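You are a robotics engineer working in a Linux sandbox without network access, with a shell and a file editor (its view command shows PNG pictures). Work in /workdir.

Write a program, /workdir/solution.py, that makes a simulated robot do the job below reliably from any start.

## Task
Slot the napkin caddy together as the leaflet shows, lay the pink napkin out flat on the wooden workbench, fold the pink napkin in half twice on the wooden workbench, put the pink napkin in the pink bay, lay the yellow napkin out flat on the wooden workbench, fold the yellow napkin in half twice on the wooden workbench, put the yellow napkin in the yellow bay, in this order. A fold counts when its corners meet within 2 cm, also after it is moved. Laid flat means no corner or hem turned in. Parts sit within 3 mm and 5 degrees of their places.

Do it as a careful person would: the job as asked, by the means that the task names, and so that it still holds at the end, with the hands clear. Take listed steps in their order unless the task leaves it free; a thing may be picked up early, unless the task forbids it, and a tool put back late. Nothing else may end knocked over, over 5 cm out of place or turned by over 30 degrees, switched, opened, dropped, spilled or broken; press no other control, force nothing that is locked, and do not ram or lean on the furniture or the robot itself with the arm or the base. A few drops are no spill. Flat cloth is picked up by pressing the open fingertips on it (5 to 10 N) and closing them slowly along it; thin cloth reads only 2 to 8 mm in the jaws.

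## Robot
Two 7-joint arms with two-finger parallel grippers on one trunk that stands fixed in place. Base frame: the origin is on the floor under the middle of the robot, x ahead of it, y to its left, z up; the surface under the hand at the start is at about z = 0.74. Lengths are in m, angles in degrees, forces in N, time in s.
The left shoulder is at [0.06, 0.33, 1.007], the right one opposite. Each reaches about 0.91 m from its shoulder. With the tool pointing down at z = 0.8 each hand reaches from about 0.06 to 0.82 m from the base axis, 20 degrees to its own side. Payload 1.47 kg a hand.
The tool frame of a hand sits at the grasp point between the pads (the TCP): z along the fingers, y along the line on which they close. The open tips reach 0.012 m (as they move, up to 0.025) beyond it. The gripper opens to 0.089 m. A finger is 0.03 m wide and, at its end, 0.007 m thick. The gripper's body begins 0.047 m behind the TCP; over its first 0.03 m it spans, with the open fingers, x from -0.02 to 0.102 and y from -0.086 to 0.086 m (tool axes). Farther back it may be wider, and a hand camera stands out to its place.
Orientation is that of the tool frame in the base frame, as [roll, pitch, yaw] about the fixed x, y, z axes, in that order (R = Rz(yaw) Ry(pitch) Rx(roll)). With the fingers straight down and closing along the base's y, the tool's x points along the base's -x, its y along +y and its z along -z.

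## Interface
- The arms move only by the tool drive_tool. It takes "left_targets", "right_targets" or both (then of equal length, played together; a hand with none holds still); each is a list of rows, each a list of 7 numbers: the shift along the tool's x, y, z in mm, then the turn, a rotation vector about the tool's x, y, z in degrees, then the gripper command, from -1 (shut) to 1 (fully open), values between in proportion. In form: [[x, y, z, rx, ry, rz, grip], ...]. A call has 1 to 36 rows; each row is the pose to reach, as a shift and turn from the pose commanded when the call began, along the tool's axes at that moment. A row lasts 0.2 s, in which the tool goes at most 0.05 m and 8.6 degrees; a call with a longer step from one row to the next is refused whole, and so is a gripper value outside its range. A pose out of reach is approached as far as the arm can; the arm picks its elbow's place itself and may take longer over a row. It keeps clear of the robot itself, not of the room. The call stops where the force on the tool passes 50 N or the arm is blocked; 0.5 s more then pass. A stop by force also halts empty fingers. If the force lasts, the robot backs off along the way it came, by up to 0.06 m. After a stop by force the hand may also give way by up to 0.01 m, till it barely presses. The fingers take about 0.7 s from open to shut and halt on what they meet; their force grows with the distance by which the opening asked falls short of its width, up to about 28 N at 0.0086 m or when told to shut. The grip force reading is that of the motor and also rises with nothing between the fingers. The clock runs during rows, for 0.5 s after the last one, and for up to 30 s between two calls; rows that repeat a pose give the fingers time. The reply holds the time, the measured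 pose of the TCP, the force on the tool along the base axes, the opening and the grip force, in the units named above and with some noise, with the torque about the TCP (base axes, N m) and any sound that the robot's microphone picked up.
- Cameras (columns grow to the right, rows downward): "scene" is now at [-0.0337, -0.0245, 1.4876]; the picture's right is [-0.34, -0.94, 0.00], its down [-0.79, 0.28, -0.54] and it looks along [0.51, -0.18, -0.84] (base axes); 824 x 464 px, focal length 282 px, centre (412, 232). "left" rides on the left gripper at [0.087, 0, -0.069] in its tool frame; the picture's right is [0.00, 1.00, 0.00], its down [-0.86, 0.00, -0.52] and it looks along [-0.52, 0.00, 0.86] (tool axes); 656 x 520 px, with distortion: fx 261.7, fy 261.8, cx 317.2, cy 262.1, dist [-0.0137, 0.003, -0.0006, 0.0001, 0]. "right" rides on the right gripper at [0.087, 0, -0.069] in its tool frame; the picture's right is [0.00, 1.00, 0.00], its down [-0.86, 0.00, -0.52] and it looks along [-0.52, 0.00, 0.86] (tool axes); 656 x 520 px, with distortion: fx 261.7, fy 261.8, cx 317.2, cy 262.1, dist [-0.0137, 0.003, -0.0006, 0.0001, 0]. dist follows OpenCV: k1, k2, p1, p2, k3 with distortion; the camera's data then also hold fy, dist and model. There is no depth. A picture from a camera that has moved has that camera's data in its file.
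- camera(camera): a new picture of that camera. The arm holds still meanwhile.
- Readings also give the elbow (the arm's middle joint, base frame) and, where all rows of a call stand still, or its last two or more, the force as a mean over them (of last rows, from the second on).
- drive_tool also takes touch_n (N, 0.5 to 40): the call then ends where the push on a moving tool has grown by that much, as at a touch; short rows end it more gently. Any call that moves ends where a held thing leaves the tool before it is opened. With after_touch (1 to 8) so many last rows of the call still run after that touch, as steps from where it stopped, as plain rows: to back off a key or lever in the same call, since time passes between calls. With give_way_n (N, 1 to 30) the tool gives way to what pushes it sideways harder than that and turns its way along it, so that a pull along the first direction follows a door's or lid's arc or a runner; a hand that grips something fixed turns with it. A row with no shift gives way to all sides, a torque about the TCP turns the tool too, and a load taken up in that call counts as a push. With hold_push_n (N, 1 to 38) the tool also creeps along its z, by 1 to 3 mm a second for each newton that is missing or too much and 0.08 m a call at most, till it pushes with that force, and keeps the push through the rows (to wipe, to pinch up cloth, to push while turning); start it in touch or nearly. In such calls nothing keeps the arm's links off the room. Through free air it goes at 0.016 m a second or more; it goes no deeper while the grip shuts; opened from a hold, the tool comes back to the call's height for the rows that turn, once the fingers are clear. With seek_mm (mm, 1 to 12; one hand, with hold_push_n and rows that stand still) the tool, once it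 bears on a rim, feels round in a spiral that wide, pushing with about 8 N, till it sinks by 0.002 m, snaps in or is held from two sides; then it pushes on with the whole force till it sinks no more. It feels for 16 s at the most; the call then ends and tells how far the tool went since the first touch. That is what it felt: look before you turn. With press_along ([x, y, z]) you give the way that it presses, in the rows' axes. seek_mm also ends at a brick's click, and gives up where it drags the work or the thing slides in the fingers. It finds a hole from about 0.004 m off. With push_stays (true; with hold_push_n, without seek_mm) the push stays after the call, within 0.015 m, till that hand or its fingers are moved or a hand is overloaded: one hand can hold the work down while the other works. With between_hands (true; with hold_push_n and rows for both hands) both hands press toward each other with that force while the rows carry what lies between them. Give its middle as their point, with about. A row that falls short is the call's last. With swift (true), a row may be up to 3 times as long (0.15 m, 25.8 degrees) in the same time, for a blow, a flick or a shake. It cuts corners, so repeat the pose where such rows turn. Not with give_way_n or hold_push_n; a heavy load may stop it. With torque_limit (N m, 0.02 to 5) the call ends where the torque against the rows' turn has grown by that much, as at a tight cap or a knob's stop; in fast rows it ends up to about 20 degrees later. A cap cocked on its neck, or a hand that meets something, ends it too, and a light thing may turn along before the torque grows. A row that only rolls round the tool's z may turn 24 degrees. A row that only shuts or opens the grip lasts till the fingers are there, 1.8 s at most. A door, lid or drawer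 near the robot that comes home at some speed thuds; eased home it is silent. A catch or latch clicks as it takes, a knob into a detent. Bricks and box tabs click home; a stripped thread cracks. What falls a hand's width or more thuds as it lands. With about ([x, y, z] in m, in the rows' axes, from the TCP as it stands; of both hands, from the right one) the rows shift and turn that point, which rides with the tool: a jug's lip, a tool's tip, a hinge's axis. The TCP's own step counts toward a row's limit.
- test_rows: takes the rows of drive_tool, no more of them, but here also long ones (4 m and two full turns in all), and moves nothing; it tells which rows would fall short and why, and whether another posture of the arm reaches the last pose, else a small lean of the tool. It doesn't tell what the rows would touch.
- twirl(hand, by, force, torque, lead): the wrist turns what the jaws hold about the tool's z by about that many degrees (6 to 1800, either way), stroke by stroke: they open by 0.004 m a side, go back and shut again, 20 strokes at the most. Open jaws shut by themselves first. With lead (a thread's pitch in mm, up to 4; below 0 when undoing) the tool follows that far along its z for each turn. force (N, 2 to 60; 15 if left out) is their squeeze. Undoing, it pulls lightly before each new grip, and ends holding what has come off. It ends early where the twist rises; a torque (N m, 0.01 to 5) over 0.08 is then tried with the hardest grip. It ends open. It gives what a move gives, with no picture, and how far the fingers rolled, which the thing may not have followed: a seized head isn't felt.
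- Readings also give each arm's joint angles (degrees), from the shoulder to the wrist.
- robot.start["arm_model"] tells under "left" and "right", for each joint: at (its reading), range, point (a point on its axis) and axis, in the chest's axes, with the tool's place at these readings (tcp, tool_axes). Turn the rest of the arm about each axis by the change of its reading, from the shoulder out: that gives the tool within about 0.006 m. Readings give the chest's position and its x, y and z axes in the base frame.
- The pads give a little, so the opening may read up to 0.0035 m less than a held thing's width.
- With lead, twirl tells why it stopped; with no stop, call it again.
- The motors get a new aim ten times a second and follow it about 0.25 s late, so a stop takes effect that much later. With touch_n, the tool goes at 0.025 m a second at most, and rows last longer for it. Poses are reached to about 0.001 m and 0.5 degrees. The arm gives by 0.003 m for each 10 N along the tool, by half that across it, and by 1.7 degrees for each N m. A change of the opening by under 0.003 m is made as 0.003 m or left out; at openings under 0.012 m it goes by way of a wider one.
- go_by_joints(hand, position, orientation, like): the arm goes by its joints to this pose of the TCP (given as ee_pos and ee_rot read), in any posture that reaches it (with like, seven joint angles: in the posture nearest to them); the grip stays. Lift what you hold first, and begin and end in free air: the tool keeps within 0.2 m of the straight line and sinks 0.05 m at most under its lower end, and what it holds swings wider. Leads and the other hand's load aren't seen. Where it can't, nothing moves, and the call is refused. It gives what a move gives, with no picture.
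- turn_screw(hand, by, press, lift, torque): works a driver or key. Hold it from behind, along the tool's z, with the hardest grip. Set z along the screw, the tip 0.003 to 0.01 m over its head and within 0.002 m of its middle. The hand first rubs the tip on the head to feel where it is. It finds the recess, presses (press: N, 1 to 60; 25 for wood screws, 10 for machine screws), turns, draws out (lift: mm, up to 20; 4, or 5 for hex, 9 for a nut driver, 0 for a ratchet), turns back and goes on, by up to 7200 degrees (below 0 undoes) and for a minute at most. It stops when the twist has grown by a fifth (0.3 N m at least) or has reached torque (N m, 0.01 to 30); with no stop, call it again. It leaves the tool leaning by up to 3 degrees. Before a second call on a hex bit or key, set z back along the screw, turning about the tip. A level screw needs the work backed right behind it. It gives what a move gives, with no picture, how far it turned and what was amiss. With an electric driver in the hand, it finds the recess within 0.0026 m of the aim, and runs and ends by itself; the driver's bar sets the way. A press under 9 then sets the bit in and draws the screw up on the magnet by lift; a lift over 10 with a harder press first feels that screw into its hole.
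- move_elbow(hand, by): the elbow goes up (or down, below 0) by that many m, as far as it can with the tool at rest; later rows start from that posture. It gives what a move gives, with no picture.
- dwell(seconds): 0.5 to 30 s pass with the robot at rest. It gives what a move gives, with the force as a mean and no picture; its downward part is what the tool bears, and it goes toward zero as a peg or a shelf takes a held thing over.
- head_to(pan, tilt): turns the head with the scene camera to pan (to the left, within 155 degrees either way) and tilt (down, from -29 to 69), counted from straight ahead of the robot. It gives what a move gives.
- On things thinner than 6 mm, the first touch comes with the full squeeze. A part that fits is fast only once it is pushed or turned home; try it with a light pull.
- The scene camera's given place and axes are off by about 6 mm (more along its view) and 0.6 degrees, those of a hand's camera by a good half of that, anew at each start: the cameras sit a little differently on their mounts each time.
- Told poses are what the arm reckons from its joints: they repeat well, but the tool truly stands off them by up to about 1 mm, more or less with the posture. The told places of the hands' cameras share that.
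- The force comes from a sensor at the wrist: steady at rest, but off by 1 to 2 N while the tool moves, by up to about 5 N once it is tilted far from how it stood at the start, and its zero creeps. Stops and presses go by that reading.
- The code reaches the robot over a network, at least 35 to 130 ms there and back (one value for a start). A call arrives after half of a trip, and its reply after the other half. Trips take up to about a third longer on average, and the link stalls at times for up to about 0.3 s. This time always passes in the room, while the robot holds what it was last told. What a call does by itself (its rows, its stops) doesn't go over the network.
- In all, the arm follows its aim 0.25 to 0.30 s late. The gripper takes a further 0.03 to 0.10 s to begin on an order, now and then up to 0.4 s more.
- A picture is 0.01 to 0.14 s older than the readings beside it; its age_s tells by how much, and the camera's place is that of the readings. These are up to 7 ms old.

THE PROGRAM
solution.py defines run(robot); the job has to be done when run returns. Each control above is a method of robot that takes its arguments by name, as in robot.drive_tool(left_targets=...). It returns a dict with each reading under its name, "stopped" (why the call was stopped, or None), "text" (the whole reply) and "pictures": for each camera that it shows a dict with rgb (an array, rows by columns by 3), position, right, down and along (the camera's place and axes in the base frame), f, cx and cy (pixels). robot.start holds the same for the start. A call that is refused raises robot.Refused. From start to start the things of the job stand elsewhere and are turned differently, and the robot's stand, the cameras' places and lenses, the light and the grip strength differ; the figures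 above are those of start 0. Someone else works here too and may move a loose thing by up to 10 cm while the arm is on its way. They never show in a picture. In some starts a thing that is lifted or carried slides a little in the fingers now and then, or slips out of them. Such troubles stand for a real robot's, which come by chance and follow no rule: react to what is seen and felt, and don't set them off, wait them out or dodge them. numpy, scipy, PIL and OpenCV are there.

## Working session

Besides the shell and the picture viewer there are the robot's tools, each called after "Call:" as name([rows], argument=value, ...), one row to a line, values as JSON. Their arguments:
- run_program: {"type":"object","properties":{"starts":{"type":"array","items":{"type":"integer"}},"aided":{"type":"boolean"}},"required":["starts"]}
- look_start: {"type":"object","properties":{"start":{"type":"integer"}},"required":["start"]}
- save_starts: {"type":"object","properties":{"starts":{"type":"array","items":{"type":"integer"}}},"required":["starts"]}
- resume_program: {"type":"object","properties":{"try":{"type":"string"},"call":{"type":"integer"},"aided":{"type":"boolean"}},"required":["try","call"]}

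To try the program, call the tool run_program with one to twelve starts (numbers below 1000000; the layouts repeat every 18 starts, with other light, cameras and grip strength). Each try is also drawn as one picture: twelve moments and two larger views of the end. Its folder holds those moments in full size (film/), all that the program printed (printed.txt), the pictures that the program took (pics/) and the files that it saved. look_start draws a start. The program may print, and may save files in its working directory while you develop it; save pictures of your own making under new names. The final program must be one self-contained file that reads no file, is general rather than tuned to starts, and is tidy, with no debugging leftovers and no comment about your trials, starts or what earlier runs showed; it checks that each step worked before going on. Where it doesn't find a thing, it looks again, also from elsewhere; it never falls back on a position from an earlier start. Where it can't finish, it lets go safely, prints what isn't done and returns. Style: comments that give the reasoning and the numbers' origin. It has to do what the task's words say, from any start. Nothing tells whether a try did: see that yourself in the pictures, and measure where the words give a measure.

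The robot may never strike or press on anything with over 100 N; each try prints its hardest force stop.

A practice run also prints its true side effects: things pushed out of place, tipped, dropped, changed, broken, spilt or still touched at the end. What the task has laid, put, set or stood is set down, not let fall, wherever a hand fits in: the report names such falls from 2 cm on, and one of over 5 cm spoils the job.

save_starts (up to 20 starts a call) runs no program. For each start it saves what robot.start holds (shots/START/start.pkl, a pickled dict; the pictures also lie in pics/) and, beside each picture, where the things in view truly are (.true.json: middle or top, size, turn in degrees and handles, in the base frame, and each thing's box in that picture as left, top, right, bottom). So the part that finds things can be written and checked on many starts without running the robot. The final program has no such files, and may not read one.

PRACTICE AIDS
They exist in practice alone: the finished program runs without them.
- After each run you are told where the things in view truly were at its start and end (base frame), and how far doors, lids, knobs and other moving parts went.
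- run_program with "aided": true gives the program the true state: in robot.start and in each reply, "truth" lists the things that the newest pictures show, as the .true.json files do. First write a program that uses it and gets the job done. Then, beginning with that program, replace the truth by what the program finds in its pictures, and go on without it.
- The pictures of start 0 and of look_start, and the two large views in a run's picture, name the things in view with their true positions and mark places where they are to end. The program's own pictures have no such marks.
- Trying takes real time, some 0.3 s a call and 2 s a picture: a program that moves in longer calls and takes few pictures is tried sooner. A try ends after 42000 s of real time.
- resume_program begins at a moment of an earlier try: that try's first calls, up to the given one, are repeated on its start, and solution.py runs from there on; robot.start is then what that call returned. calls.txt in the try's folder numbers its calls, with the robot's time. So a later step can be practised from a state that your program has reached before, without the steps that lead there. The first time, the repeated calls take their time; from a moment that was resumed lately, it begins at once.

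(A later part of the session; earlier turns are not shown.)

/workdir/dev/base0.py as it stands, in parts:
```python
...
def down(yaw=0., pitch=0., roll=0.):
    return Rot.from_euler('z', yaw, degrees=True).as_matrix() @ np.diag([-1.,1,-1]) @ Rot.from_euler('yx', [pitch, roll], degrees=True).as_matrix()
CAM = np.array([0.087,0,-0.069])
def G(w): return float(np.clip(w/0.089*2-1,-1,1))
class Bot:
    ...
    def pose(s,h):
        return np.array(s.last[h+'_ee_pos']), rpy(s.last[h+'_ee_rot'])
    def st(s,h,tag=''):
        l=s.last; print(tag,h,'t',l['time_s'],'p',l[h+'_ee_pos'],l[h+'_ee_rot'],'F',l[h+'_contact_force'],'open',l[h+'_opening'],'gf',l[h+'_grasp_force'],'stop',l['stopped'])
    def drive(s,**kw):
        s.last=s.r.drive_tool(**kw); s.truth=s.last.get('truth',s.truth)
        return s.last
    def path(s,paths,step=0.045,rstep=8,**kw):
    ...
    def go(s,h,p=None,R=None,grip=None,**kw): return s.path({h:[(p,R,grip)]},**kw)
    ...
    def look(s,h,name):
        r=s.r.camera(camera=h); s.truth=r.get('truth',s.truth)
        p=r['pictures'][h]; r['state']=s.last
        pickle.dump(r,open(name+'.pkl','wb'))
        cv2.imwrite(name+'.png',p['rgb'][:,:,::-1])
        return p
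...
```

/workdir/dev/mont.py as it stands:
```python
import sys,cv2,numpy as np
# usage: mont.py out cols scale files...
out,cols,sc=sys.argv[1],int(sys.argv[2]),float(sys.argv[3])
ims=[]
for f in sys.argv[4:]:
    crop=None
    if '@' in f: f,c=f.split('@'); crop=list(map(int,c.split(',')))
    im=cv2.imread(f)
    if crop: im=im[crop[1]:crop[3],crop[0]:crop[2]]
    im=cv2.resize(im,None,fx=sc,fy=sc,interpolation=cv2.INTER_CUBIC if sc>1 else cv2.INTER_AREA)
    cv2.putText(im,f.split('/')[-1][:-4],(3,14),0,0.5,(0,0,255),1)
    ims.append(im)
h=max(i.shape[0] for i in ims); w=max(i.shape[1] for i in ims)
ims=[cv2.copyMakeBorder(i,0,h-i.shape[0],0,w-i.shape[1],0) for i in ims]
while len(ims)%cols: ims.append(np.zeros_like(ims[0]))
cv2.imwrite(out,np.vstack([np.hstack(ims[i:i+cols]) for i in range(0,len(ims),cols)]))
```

Call:
run_program(starts=[9], aided=true)

```text
start 9: the program ran to its end; ended at 48 s after 26 calls; force stops 0; side effects: napkin pink is still touched; picture: runs/005_start9/film.png
truly, at the start (base frame, m): caddy side middle [0.468, -0.451, 0.762], turned -93.0 degrees; caddy side middle [0.471, -0.401, 0.762], turned 87.0 degrees; caddy end board middle [0.564, -0.002, 0.776], turned -86.0 degrees; caddy end board middle [0.623, 0.002, 0.776], turned -86.0 degrees; caddy divider middle [0.683, 0.005, 0.796], turned -86.0 degrees; pink napkin middle [0.346, 0.275, 0.758], its own corners [[0.335, 0.306, 0.741], [0.301, 0.245, 0.743], [0.395, 0.231, 0.741], [0.406, 0.343, 0.741]], 25% lying open; wooden workbench top [0.598, -0.31, 0.74], turned -90.0 degrees; pink bay top [0.471, -0.232, 0.748], turned -88.0 degrees; yellow napkin middle [0.566, 0.237, 0.751], its own corners [[0.641, 0.334, 0.742], [0.584, 0.298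, 0.741], [0.451, 0.143, 0.741], [0.645, 0.198, 0.742]], 34% lying open; yellow bay top [0.637, -0.224, 0.748], turned -88.0 degrees; napkin caddy middle [0.554, -0.228, 0.756], turned -88.0 degrees; board tray middle [0.623, 0.002, 0.751], turned -86.0 degrees; narrow tray middle [0.469, -0.426, 0.747], turned -93.0 degrees; leaflet middle [0.865, -0.081, 0.873], turned -92.0 degrees
truly, at the end (base frame, m): caddy side middle [0.468, -0.451, 0.762], turned -93.0 degrees; caddy side middle [0.471, -0.401, 0.762], turned 87.0 degrees; caddy end board middle [0.564, -0.002, 0.776], turned -86.0 degrees; caddy end board middle [0.623, 0.002, 0.776], turned -86.0 degrees; caddy divider middle [0.683, 0.005, 0.796], turned -86.0 degrees; pink napkin middle [0.396, 0.105, 1.053], its own corners [[0.377, 0.148, 1.024], [0.376, 0.106, 0.942], [0.455, 0.092, 0.966], [0.423, 0.141, 1.046]], 15% lying open; wooden workbench top [0.598, -0.31, 0.74], turned -90.0 degrees; pink bay top [0.471, -0.232, 0.748], turned -88.0 degrees; yellow napkin middle [0.566, 0.237, 0.751], its own corners [[0.641, 0.334, 0.742], [0.584, 0.298, 0.741], [0.451, 0.143, 0.741], [0.645, 0.198, 0.742]], 34% lying open; yellow bay top [0.637, -0.224, 0.748], turned -88.0 degrees; narrow tray middle [0.469, -0.426, 0.747], turned -93.0 degrees; napkin caddy middle [0.554, -0.228, 0.756], turned -88.0 degrees; board tray middle [0.623, 0.002, 0.751], turned -86.0 degrees
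]
right_ee_pos: [0.35, -0.3003, 0.9999]
right_ee_rot: [-180.0, 0.0, -180.0]
right_contact_force: [-0.1, 0.1, 0.4]
right_ft_torque: [-0.01, 0.0, 0.0]
right_opening: 0.0889
right_grasp_force: 0.0
right_joint angles: [-109.9, 58.4, 135.7, 141.0, -36.5, 88.7, -136.0]
right_elbow: [0.016, -0.5588, 1.193]
left joints allow a turn about the tool's z of: [40.0, -360.0]
chest position: [-0.0001, -0.0, 1.007]
chest axes: [[1.0, 0.0, 0.0], [0.0, 1.0, 0.0], [0.0, 0.0, 1.0]]
head pan, tilt: [0.4, 54.5]
stopped in row 9 (left hand): the force on the tool changed by as much as was asked; the commanded pose now lies on the row's line, as far along as the tool got
wall 38.523346185684204
touch left t 33.5 p [0.3463, 0.275, 0.7696] [179.7, -0.2, 179.9] F [0.2, 0.2, 1.5] open 0.0403 gf 0.4 stop stopped in row 9 (left hand): the force on the tool changed by as much as was asked; the commanded pose now lies on the row's line, as far along as the tool got
pinched left t 41.7 p [0.3478, 0.2746, 0.7694] [179.8, 0.0, 180.0] F [0.2, 0.0, 7.0] open 0.0076 gf 6.7 stop None
time_s: 41.7
left_ee_pos: [0.3478, 0.2746, 0.7694]
left_ee_rot: [179.8, 0.0, 180.0]
left_contact_force: [0.2, 0.0, 7.0]
left_mean force: [0.14, 0.17, 6.86]
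left_ft_torque: [-0.07, 0.06, 0.0]
left_opening: 0.0076
left_grasp_force: 6.7
left_joint angles: [30.2, -7.5, -21.1, 164.8, -7.5, 22.4, -163.7]
left_elbow: [0.0787, 0.3408, 1.3041]
right_ee_pos: [0.3499, -0.3003, 0.9999]
right_ee_rot: [-180.0, 0.0, -180.0]
right_contact_force: [-0.2, -0.1, 0.0]
right_mean force: [-0.27, -0.06, 0.03]
right_ft_torque: [0.02, -0.04, 0.0]
right_opening: 0.0889
right_grasp_force: 0.1
right_joint angles: [-109.9, 58.4, 135.7, 141.0, -36.5, 88.7, -136.0]
right_elbow: [0.0159, -0.5591, 1.192]
left joints allow a turn about the tool's z of: [10.0, -350.0]
chest position: [-0.0002, -0.0001, 1.007]
chest axes: [[1.0, 0.0, 0.0001], [0.0, 1.0, 0.0001], [-0.0001, -0.0001, 1.0]]
head pan, tilt: [0.4, 54.5]
 left t 43.8 p [0.3442, 0.2753, 0.8972] [179.8, -0.1, 180.0] F [0.2, 0.1, -0.4] open 0.0027 gf 27.6 stop None
 left t 47.3 p [0.4009, 0.1014, 1.1209] [179.8, -0.1, 180.0] F [-0.1, 0.3, -0.5] open 0.0027 gf 27.8 stop None
{'name': 'pink napkin', 'centre': [0.395, 0.105, 1.053], 'corners': [[0.486, 0.108, 1.1], [0.353, 0.173, 1.034], [0.317, 0.126, 1.01], [0.396, 0.034, 1.008]], 'top_z': 1.118, 'own_corners': [[0.375, 0.147, 1.023], [0.374, 0.107, 0.943], [0.455, 0.093, 0.966], [0.423, 0.14, 1.046]], 'lies_open': 0.15}
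wall 221.19951343536377
```

```bash
cd /workdir; R=runs/005_start9; grep -E "^0" $R/printed.txt | cut -c1-130; cat $R/calls.txt | tail -14; python3 dev/mont.py dev/v.png 3 1 $R/a0.png $R/a1.png@150,0,700,400 $R/a2.png
```

```text
0.089 left t 6.9 p [0.3506, 0.0797, 0.7522] [180.0, 0.0, 180.0] F [0.1, 0.4, -0.3] open 0.0889 gf 0.3 stop stopped in row 13 (left
0.06 left t 11.2 p [0.3501, 0.0806, 0.7614] [180.0, 0.0, 180.0] F [-0.1, 0.2, 0.7] open 0.06 gf 0.2 stop stopped in row 10 (left h
0.04 left t 16.1 p [0.3495, 0.08, 0.7642] [180.0, 0.0, 180.0] F [-0.3, 0.3, 0.3] open 0.0399 gf 0.1 stop stopped in row 9 (left ha
0.02 left t 20.8 p [0.3502, 0.0795, 0.7657] [179.9, -0.4, -180.0] F [0.1, 0.3, 0.2] open 0.0201 gf 0.1 stop stopped in row 9 (left
0.0 left t 25.5 p [0.3502, 0.08, 0.7644] [179.9, 0.1, 180.0] F [0.1, 0.1, 0.2] open 0.0 gf 22.7 stop stopped in row 9 (left hand):
13 21.7 s drive_tool
14 23.1 s drive_tool
15 25.5 s drive_tool
16 26.6 s drive_tool
17 28.6 s drive_tool
18 28.7 s camera
19 30.0 s drive_tool
20 31.1 s drive_tool
21 33.5 s drive_tool
22 41.7 s drive_tool
23 43.8 s drive_tool
24 47.3 s drive_tool
25 47.4 s camera
26 47.5 s camera
```

View /workdir/dev/v.png

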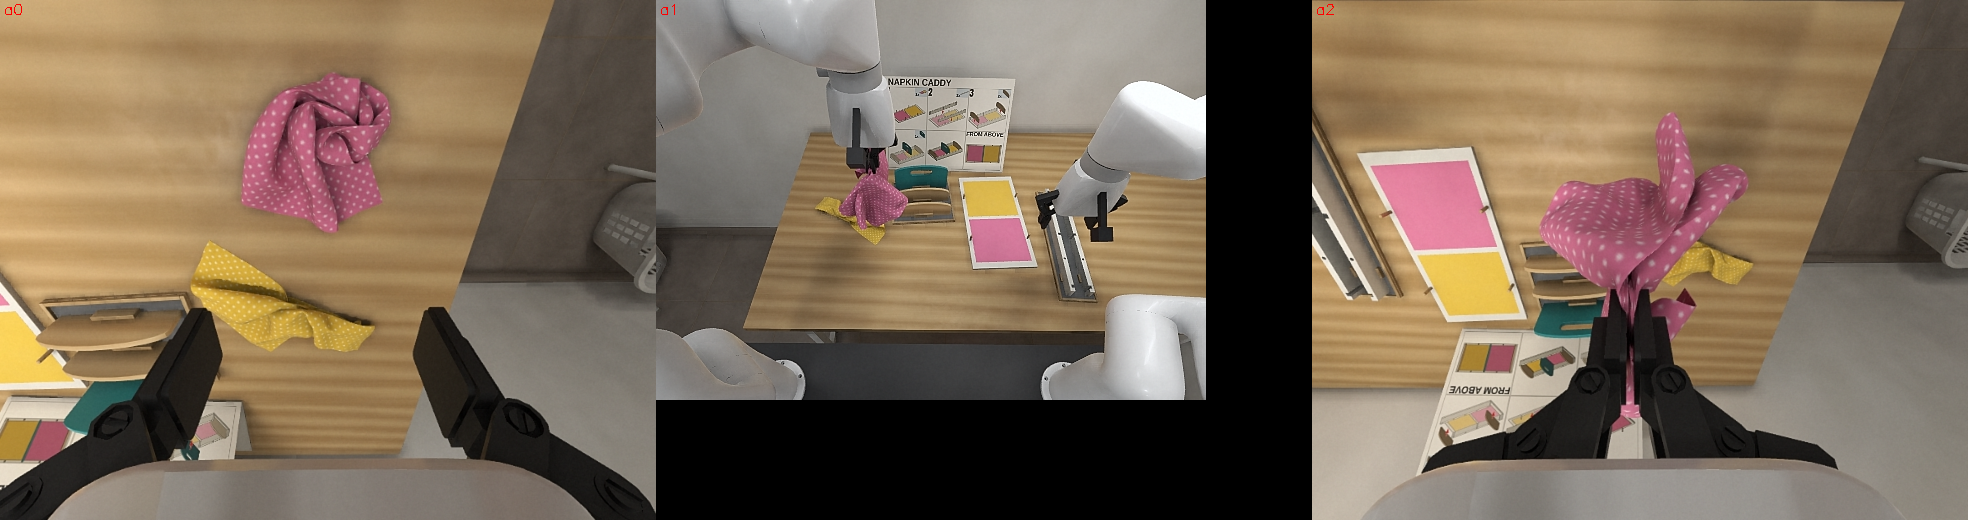

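```bash
cd /workdir
python3 - <<'EOF'
import json,numpy as np
m=[]
for s in range(18):
    for t in json.load(open(f'/workdir/shots/{s}/pics/000_scene.true.json'))['things']:
        if 'own_corners' in t:
            c=np.array(t['own_corners']); m.append([np.linalg.norm(c[i]-c[(i+1)%4]) for i in range(4)]+[np.linalg.norm(c[0]-c[2]),np.linalg.norm(c[1]-c[3])])
print(np.array(m).max(0))
EOF
cat >> dev/base0.py <<'EOF'
    def yawfit(s,h,yaw):
        # closing line is symmetric: choose the turn that the wrist allows, nearest to the present
        lo=0 if h=='left' else -180
        return (yaw-lo)%180+lo
    def qpinch(s,h,xy,yaw,w=0.03,zp=0.7645,n=5):
        s.path({h:[([*xy,0.86],down(yaw),G(w)),([*xy,0.785],)]},rstep=8)
        p=np.array([*xy,zp])
        s.path({h:[(p+[0,0,0.008],),(p+[0,0,0.002],),(p,)]}); s.st(h,'press')
        g=s.grip[h]
        s.drive(**{h+'_targets':[[0,0,0.05*k,0,0,0,g+(-1-g)*k/n] for k in range(1,n+1)]}); s.grip[h]=-1.; s.st(h,'pinched')
EOF
cat dev/base0.py > solution.py; cat >> solution.py <<'EOF'
def run(robot):
    b=Bot(robot); t0=time.time()
    def W(tag): print(tag,'wall %.0f'%(time.time()-t0),'sim',b.last['time_s'])
    T=b.T('pink napkin'); cad=b.T('napkin caddy'); bench=b.T('wooden workbench')
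    x0=bench['top'][0]-0.39; yl=bench['top'][1]+0.76
    c=np.array(T['own_corners']); m=np.array(T['centre'])
    d=np.linalg.norm(c[:,:2]-m[:2],axis=1)-1.0*(c[:,2]<0.738)-1.0*(c[:,2]>0.75); i=d.argmax()
    u=(c[i]-m)[:2]; u/=np.linalg.norm(u); a=np.degrees(np.arctan2(u[1],u[0]))
    mode=int(abs(robot.start['left_ee_pos'][0])*1e4)%2
    print('corner',i,c[i],'mode',mode)
    b.path({'left':[([m[0]+0.03,m[1],0.97],down(0))],'right':[([0.35,-0.3,1.0],down(0))]}); b.look('left','a0'); W('looked')
    if mode==0: b.qpinch('left',c[i,:2]-0.022*u,b.yawfit('left',a))
    else: b.qpinch('left',c[i,:2]-0.014*u,b.yawfit('left',a+90))
    W('pinched'); b.look('left','a1')
    p=b.pose('left')[0]; hang=np.array([x0+0.16,yl-0.3,1.18])
    Rc=down(90,-50)
    b.path({'left':[([m[0],m[1],1.0],),(hang,)],'right':[(None,),(hang+[0,-0.33,-0.15]-Rc@CAM,down(30,-50))]}); b.st('left','up'); W('up')
    b.look('scene','a2'); print(b.T('pink napkin')); b.look('right','a3')
    b.path({'left':[(hang+[0,-0.15,-0.06],),(hang+[0,-0.08,-0.22],),(hang+[0,0.05,-0.35],),([x0+0.16,yl-0.10,0.775],)],'right':[([0.35,-0.35,1.05],down(0)),(None,),(None,),(None,)]}); W('laid')
    b.look('scene','a4'); print(b.T('pink napkin'))
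    b.go('left',grip=G(0.04)); b.go('left',[x0+0.2,yl-0.25,1.05],down(0),1); b.look('left','a5'); print(b.T('pink napkin')); W('end')
EOF
```

```text
[0.09849365 0.21285206 0.20341583 0.20800962 0.26941047 0.23081811]
```

Call:
run_program(starts=[1,5,10,17], aided=true)

```text
start 1: the program ran to its end; ended at 28 s after 14 calls; force stops 0; side effects: none; picture: runs/006_start1/film.png
truly, at the start (base frame, m): caddy side middle [0.487, -0.492, 0.762], turned -94.0 degrees; caddy side middle [0.49, -0.442, 0.762], turned 86.0 degrees; caddy end board middle [0.581, -0.057, 0.776], turned -91.0 degrees; caddy end board middle [0.641, -0.058, 0.776], turned -91.0 degrees; caddy divider middle [0.701, -0.06, 0.796], turned -91.0 degrees; pink napkin middle [0.404, 0.218, 0.755], its own corners [[0.386, 0.216, 0.741], [0.377, 0.146, 0.746], [0.484, 0.205, 0.741], [0.42, 0.342, 0.741]], 36% lying open; wooden workbench top [0.648, -0.36, 0.74], turned -90.0 degrees; pink bay top [0.389, -0.29, 0.748], turned -90.0 degrees; yellow napkin middle [0.616, 0.237, 0.751], its own corners [[0.705, 0.324, 0.758], [0.649, 0.292, 0.741], [0.525, 0.172, 0.741], [0.525, 0.289, 0.741]], 35% lying open; yellow bay top [0.556, -0.29, 0.748], turned -90.0 degrees; napkin caddy middle [0.473, -0.29, 0.756], turned -90.0 degrees; board tray middle [0.641, -0.058, 0.751], turned -91.0 degrees; narrow tray middle [0.488, -0.467, 0.747], turned -94.0 degrees
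truly, at the end (base frame, m): caddy side middle [0.487, -0.492, 0.762], turned -94.0 degrees; caddy side middle [0.49, -0.442, 0.762], turned 86.0 degrees; caddy end board middle [0.581, -0.057, 0.776], turned -91.0 degrees; caddy end board middle [0.641, -0.058, 0.776], turned -91.0 degrees; caddy divider middle [0.701, -0.06, 0.796], turned -91.0 degrees; pink napkin middle [0.414, 0.145, 0.745], its own corners [[0.44, 0.121, 0.741], [0.361, -0.018, 0.741], [0.573, 0.116, 0.741], [0.417, 0.311, 0.741]], 74% lying open; wooden workbench top [0.648, -0.36, 0.74], turned -90.0 degrees; pink bay top [0.389, -0.29, 0.748], turned -90.0 degrees; yellow napkin middle [0.617, 0.238, 0.751], its own corners [[0.705, 0.324, 0.758], [0.649, 0.292, 0.741], [0.535, 0.194, 0.741], [0.525, 0.289, 0.741]], 35% lying open; yellow bay top [0.556, -0.29, 0.748], turned -90.0 degrees; napkin caddy middle [0.473, -0.29, 0.756], turned -90.0 degrees; narrow tray middle [0.488, -0.467, 0.747], turned -94.0 degrees; board tray middle [0.641, -0.058, 0.751], turned -91.0 degrees
corner 3 [0.42  0.342 0.741] mode 1
looked wall 3 sim 1.6
press left t 8.4 p [0.4193, 0.3286, 0.766] [179.8, -0.1, -7.4] F [-0.5, 0.3, 3.7] open 0.03 gf 0.7 stop None
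pinched left t 11.2 p [0.42, 0.3275, 0.7659] [179.8, -0.4, -7.5] F [0.5, -0.4, 2.8] open 0.0019 gf 28.1 stop None
pinched wall 32 sim 11.2
up left t 14.8 p [0.4192, 0.0984, 1.1774] [180.0, -0.1, -7.5] F [0.0, 0.0, -0.3] open 0.0019 gf 27.5 stop None
up wall 54 sim 14.8
{'name': 'pink napkin', 'centre': [0.429, 0.091, 0.99], 'corners': [[0.517, 0.107, 0.913], [0.351, 0.143, 0.94], [0.37, 0.056, 0.898], [0.451, 0.018, 0.951]], 'top_z': 1.164, 'own_corners': [[0.388, 0.136, 0.938], [0.436, 0.098, 0.828], [0.451, 0.018, 0.951], [0.418, 0.099, 1.152]], 'lies_open': 0.15}
laid wall 89 sim 20.7
{'name': 'pink napkin', 'centre': [0.414, 0.145, 0.745], 'corners': [[0.573, 0.116, 0.741], [0.438, 0.297, 0.759], [0.31, 0.067, 0.747], [0.361, -0.018, 0.741]], 'top_z': 0.767, 'own_corners': [[0.44, 0.121, 0.741], [0.361, -0.018, 0.741], [0.573, 0.116, 0.741], [0.416, 0.3, 0.75]], 'lies_open': 0.73}
{'name': 'pink napkin', 'centre': [0.414, 0.145, 0.745], 'corners': [[0.573, 0.116, 0.741], [0.417, 0.311, 0.741], [0.31, 0.067, 0.747], [0.361, -0.018, 0.741]], 'top_z': 0.767, 'own_corners': [[0.44, 0.121, 0.741], [0.361, -0.018, 0.741], [0.573, 0.116, 0.741], [0.417, 0.311, 0.741]], 'lies_open': 0.74}
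end wall 111 sim 27.9

start 5: the program ran to its end; ended at 25 s after 14 calls; force stops 0; side effects: none; picture: runs/006_start5/film.png
truly, at the start (base frame, m): caddy side middle [0.486, -0.5, 0.762], turned -88.0 degrees; caddy side middle [0.485, -0.45, 0.762], turned 92.0 degrees; caddy end board middle [0.557, -0.025, 0.776], turned -93.0 degrees; caddy end board middle [0.617, -0.027, 0.776], turned -93.0 degrees; caddy divider middle [0.677, -0.03, 0.796], turned -93.0 degrees; pink napkin middle [0.395, 0.307, 0.758], its own corners [[0.366, 0.32, 0.741], [0.319, 0.258, 0.742], [0.416, 0.245, 0.741], [0.452, 0.415, 0.741]], 30% lying open; wooden workbench top [0.648, -0.36, 0.74], turned -90.0 degrees; pink bay top [0.389, -0.29, 0.748], turned -90.0 degrees; yellow napkin middle [0.672, 0.199, 0.758], its own corners [[0.726, 0.293, 0.757], [0.684, 0.239, 0.74], [0.576, 0.145, 0.741], [0.718, 0.195, 0.762]], 23% lying open; yellow bay top [0.556, -0.29, 0.748], turned -90.0 degrees; napkin caddy middle [0.473, -0.29, 0.756], turned -90.0 degrees; board tray middle [0.617, -0.027, 0.751], turned -93.0 degrees; narrow tray middle [0.486, -0.475, 0.747], turned -88.0 degrees
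truly, at the end (base frame, m): caddy side middle [0.486, -0.5, 0.762], turned -88.0 degrees; caddy side middle [0.485, -0.45, 0.762], turned 92.0 degrees; caddy end board middle [0.557, -0.025, 0.776], turned -93.0 degrees; caddy end board middle [0.617, -0.027, 0.776], turned -93.0 degrees; caddy divider middle [0.677, -0.03, 0.796], turned -93.0 degrees; pink napkin middle [0.476, 0.183, 0.759], its own corners [[0.489, 0.166, 0.741], [0.399, 0.134, 0.741], [0.418, 0.295, 0.744], [0.472, 0.078, 0.741]], 29% lying open; wooden workbench top [0.648, -0.36, 0.74], turned -90.0 degrees; pink bay top [0.389, -0.29, 0.748], turned -90.0 degrees; yellow napkin middle [0.672, 0.199, 0.758], its own corners [[0.726, 0.293, 0.757], [0.684, 0.239, 0.74], [0.576, 0.145, 0.741], [0.718, 0.195, 0.762]], 23% lying open; yellow bay top [0.556, -0.29, 0.748], turned -90.0 degrees; napkin caddy middle [0.473, -0.29, 0.756], turned -90.0 degrees; narrow tray middle [0.486, -0.475, 0.747], turned -88.0 degrees; board tray middle [0.617, -0.027, 0.751], turned -93.0 degrees
corner 3 [0.452 0.415 0.741] mode 0
looked wall 3 sim 1.4
press left t 5.5 p [0.4422, 0.3951, 0.7658] [-180.0, 0.2, -117.5] F [-0.1, 0.0, 1.9] open 0.0304 gf 0.1 stop None
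pinched left t 12.8 p [0.4419, 0.3952, 0.7654] [-180.0, 0.0, -117.5] F [-0.2, 0.1, 1.5] open 0.0 gf 0.1 stop None
pinched wall 46 sim 12.8
up left t 16.4 p [0.4167, 0.0986, 1.1785] [-180.0, 0.2, -117.4] F [0.1, 0.0, 0.0] open 0.0 gf 0.5 stop None
up wall 56 sim 16.4
{'name': 'pink napkin', 'centre': [0.395, 0.308, 0.758], 'corners': [[0.502, 0.339, 0.751], [0.448, 0.419, 0.741], [0.322, 0.282, 0.77], [0.354, 0.25, 0.742]], 'top_z': 0.797, 'own_corners': [[0.366, 0.319, 0.741], [0.319, 0.259, 0.743], [0.416, 0.245, 0.742], [0.448, 0.419, 0.741]], 'lies_open': 0.3}
laid wall 68 sim 21.5
{'name': 'pink napkin', 'centre': [0.396, 0.315, 0.756], 'corners': [[0.5, 0.328, 0.747], [0.456, 0.423, 0.74], [0.335, 0.338, 0.751], [0.355, 0.25, 0.743]], 'top_z': 0.79, 'own_corners': [[0.366, 0.32, 0.741], [0.321, 0.263, 0.742], [0.419, 0.269, 0.745], [0.456, 0.423, 0.74]], 'lies_open': 0.27}
{'name': 'pink napkin', 'centre': [0.476, 0.183, 0.759], 'corners': [[0.481, 0.288, 0.745], [0.418, 0.295, 0.744], [0.4, 0.135, 0.741], [0.514, 0.104, 0.741]], 'top_z': 0.797, 'own_corners': [[0.489, 0.166, 0.741], [0.4, 0.135, 0.741], [0.418, 0.295, 0.744], [0.472, 0.078, 0.741]], 'lies_open': 0.29}
end wall 92 sim 25.1

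start 10: the program ran to its end; ended at 25 s after 14 calls; force stops 0; side effects: none; picture: runs/006_start10/film.png
truly, at the start (base frame, m): caddy side middle [0.426, -0.446, 0.762], turned -88.0 degrees; caddy side middle [0.425, -0.396, 0.762], turned 92.0 degrees; caddy end board middle [0.55, 0.02, 0.776], turned -109.0 degrees; caddy end board middle [0.607, 0.0, 0.776], turned -109.0 degrees; caddy divider middle [0.663, -0.02, 0.796], turned -109.0 degrees; pink napkin middle [0.345, 0.291, 0.758], its own corners [[0.329, 0.295, 0.741], [0.32, 0.224, 0.741], [0.42, 0.267, 0.74], [0.342, 0.423, 0.741]], 35% lying open; wooden workbench top [0.598, -0.31, 0.74], turned -90.0 degrees; pink bay top [0.339, -0.24, 0.748], turned -90.0 degrees; yellow napkin middle [0.61, 0.263, 0.756], its own corners [[0.662, 0.373, 0.759], [0.615, 0.306, 0.741], [0.519, 0.169, 0.741], [0.662, 0.263, 0.754]], 25% lying open; yellow bay top [0.506, -0.24, 0.748], turned -90.0 degrees; napkin caddy middle [0.423, -0.24, 0.756], turned -90.0 degrees; board tray middle [0.607, 0.0, 0.751], turned -109.0 degrees; narrow tray middle [0.426, -0.421, 0.747], turned -88.0 degrees
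truly, at the end (base frame, m): caddy side middle [0.426, -0.446, 0.762], turned -88.0 degrees; caddy side middle [0.425, -0.396, 0.762], turned 92.0 degrees; caddy end board middle [0.55, 0.02, 0.776], turned -109.0 degrees; caddy end board middle [0.607, 0.0, 0.776], turned -109.0 degrees; caddy divider middle [0.663, -0.02, 0.796], turned -109.0 degrees; pink napkin middle [0.359, 0.198, 0.744], its own corners [[0.334, 0.237, 0.741], [0.32, 0.028, 0.741], [0.525, 0.172, 0.749], [0.37, 0.364, 0.741]], 81% lying open; wooden workbench top [0.598, -0.31, 0.74], turned -90.0 degrees; pink bay top [0.339, -0.24, 0.748], turned -90.0 degrees; yellow napkin middle [0.61, 0.263, 0.756], its own corners [[0.662, 0.373, 0.759], [0.615, 0.306, 0.741], [0.519, 0.169, 0.741], [0.662, 0.263, 0.754]], 25% lying open; yellow bay top [0.506, -0.24, 0.748], turned -90.0 degrees; narrow tray middle [0.426, -0.421, 0.747], turned -88.0 degrees; napkin caddy middle [0.423, -0.24, 0.756], turned -90.0 degrees; board tray middle [0.607, 0.0, 0.751], turned -109.0 degrees
corner 3 [0.342 0.423 0.741] mode 1
looked wall 4 sim 1.7
press left t 4.9 p [0.3427, 0.4086, 0.7657] [-180.0, 0.2, -178.9] F [-1.7, -0.3, 6.1] open 0.0304 gf 0.4 stop None
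pinched left t 12.5 p [0.3429, 0.409, 0.7656] [-180.0, 0.1, -178.8] F [0.1, 0.0, 3.6] open 0.002 gf 27.6 stop None
pinched wall 55 sim 12.5
up left t 16.2 p [0.3672, 0.1491, 1.1794] [179.9, 0.2, -178.8] F [0.1, 0.1, -0.1] open 0.002 gf 27.6 stop None
up wall 78 sim 16.2
{'name': 'pink napkin', 'centre': [0.371, 0.148, 0.992], 'corners': [[0.424, 0.103, 0.954], [0.44, 0.199, 0.917], [0.306, 0.191, 0.943], [0.318, 0.097, 0.897]], 'top_z': 1.165, 'own_corners': [[0.343, 0.19, 0.945], [0.358, 0.14, 0.835], [0.417, 0.106, 0.944], [0.366, 0.149, 1.154]], 'lies_open': 0.14}
laid wall 120 sim 21.5
{'name': 'pink napkin', 'centre': [0.359, 0.198, 0.744], 'corners': [[0.525, 0.172, 0.749], [0.389, 0.35, 0.757], [0.262, 0.226, 0.747], [0.32, 0.028, 0.741]], 'top_z': 0.764, 'own_corners': [[0.334, 0.238, 0.741], [0.32, 0.028, 0.741], [0.525, 0.172, 0.749], [0.367, 0.35, 0.749]], 'lies_open': 0.81}
{'name': 'pink napkin', 'centre': [0.359, 0.198, 0.744], 'corners': [[0.525, 0.172, 0.749], [0.37, 0.364, 0.741], [0.262, 0.226, 0.748], [0.32, 0.028, 0.741]], 'top_z': 0.764, 'own_corners': [[0.334, 0.237, 0.741], [0.32, 0.028, 0.741], [0.525, 0.172, 0.749], [0.37, 0.364, 0.741]], 'lies_open': 0.81}
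end wall 131 sim 25.2

start 17: the program ran to its end; ended at 33 s after 14 calls; force stops 0; side effects: none; picture: runs/006_start17/film.png
truly, at the start (base frame, m): caddy side middle [0.419, -0.454, 0.762], turned -86.0 degrees; caddy side middle [0.415, -0.404, 0.762], turned 94.0 degrees; caddy end board middle [0.547, 0.009, 0.776], turned -90.0 degrees; caddy end board middle [0.607, 0.009, 0.776], turned -90.0 degrees; caddy divider middle [0.667, 0.009, 0.796], turned -90.0 degrees; pink napkin middle [0.35, 0.296, 0.756], its own corners [[0.349, 0.317, 0.741], [0.338, 0.249, 0.741], [0.425, 0.206, 0.742], [0.384, 0.396, 0.741]], 29% lying open; wooden workbench top [0.598, -0.31, 0.74], turned -90.0 degrees; pink bay top [0.339, -0.24, 0.748], turned -90.0 degrees; yellow napkin middle [0.605, 0.267, 0.752], its own corners [[0.632, 0.382, 0.758], [0.611, 0.313, 0.741], [0.525, 0.181, 0.769], [0.682, 0.284, 0.741]], 30% lying open; yellow bay top [0.506, -0.24, 0.748], turned -90.0 degrees; napkin caddy middle [0.423, -0.24, 0.756], turned -90.0 degrees; board tray middle [0.607, 0.009, 0.751], turned -90.0 degrees; narrow tray middle [0.417, -0.429, 0.747], turned -86.0 degrees
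truly, at the end (base frame, m): caddy side middle [0.419, -0.454, 0.762], turned -86.0 degrees; caddy side middle [0.415, -0.404, 0.762], turned 94.0 degrees; caddy end board middle [0.547, 0.009, 0.776], turned -90.0 degrees; caddy end board middle [0.607, 0.009, 0.776], turned -90.0 degrees; caddy divider middle [0.667, 0.009, 0.796], turned -90.0 degrees; pink napkin middle [0.337, 0.247, 0.751], its own corners [[0.344, 0.154, 0.741], [0.289, 0.174, 0.741], [0.391, 0.343, 0.762], [0.357, 0.157, 0.749]], 26% lying open; wooden workbench top [0.598, -0.31, 0.74], turned -90.0 degrees; pink bay top [0.339, -0.24, 0.748], turned -90.0 degrees; yellow napkin middle [0.605, 0.267, 0.752], its own corners [[0.632, 0.382, 0.758], [0.611, 0.313, 0.741], [0.525, 0.181, 0.769], [0.682, 0.284, 0.741]], 30% lying open; yellow bay top [0.506, -0.24, 0.748], turned -90.0 degrees; narrow tray middle [0.417, -0.429, 0.747], turned -86.0 degrees; napkin caddy middle [0.423, -0.24, 0.756], turned -90.0 degrees; board tray middle [0.607, 0.009, 0.751], turned -90.0 degrees
corner 2 [0.425 0.206 0.742] mode 0
looked wall 4 sim 2.2
press left t 8.1 p [0.4116, 0.2233, 0.7663] [-180.0, 0.0, -49.8] F [-1.2, -0.1, 5.4] open 0.03 gf 0.8 stop None
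pinched left t 15.7 p [0.4121, 0.2229, 0.7661] [-179.8, -0.1, -49.8] F [-0.6, -0.1, 5.2] open 0.002 gf 28.0 stop None
pinched wall 53 sim 15.7
up left t 20.1 p [0.3676, 0.1515, 1.1785] [-179.8, -0.1, -49.8] F [0.3, -0.2, -0.1] open 0.002 gf 28.4 stop None
up wall 85 sim 20.1
{'name': 'pink napkin', 'centre': [0.346, 0.165, 1.012], 'corners': [[0.393, 0.2, 0.919], [0.369, 0.23, 0.892], [0.273, 0.118, 0.974], [0.328, 0.096, 0.961]], 'top_z': 1.164, 'own_corners': [[0.347, 0.19, 0.854], [0.273, 0.118, 0.974], [0.384, 0.134, 1.162], [0.375, 0.116, 0.947]], 'lies_open': 0.13}
laid wall 124 sim 26.0
{'name': 'pink napkin', 'centre': [0.338, 0.248, 0.751], 'corners': [[0.378, 0.361, 0.75], [0.349, 0.372, 0.755], [0.289, 0.176, 0.741], [0.359, 0.158, 0.75]], 'top_z': 0.774, 'own_corners': [[0.344, 0.154, 0.741], [0.289, 0.176, 0.741], [0.383, 0.331, 0.758], [0.359, 0.158, 0.75]], 'lies_open': 0.26}
{'name': 'pink napkin', 'centre': [0.337, 0.247, 0.751], 'corners': [[0.361, 0.159, 0.758], [0.377, 0.37, 0.742], [0.334, 0.362, 0.751], [0.289, 0.174, 0.741]], 'top_z': 0.773, 'own_corners': [[0.344, 0.154, 0.741], [0.289, 0.174, 0.741], [0.391, 0.343, 0.762], [0.357, 0.157, 0.749]], 'lies_open': 0.26}
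end wall 147 sim 32.4
```

```bash
cd /workdir
F=""; for s in 1 10 17; do R=runs/006_start$s; F="$F $R/a1.png@100,0,560,440 $R/a3.png@100,0,560,440 $R/a5.png@100,0,560,440"; done; python3 dev/mont.py dev/v.png 3 1 $F
```

```text
(no output)
```

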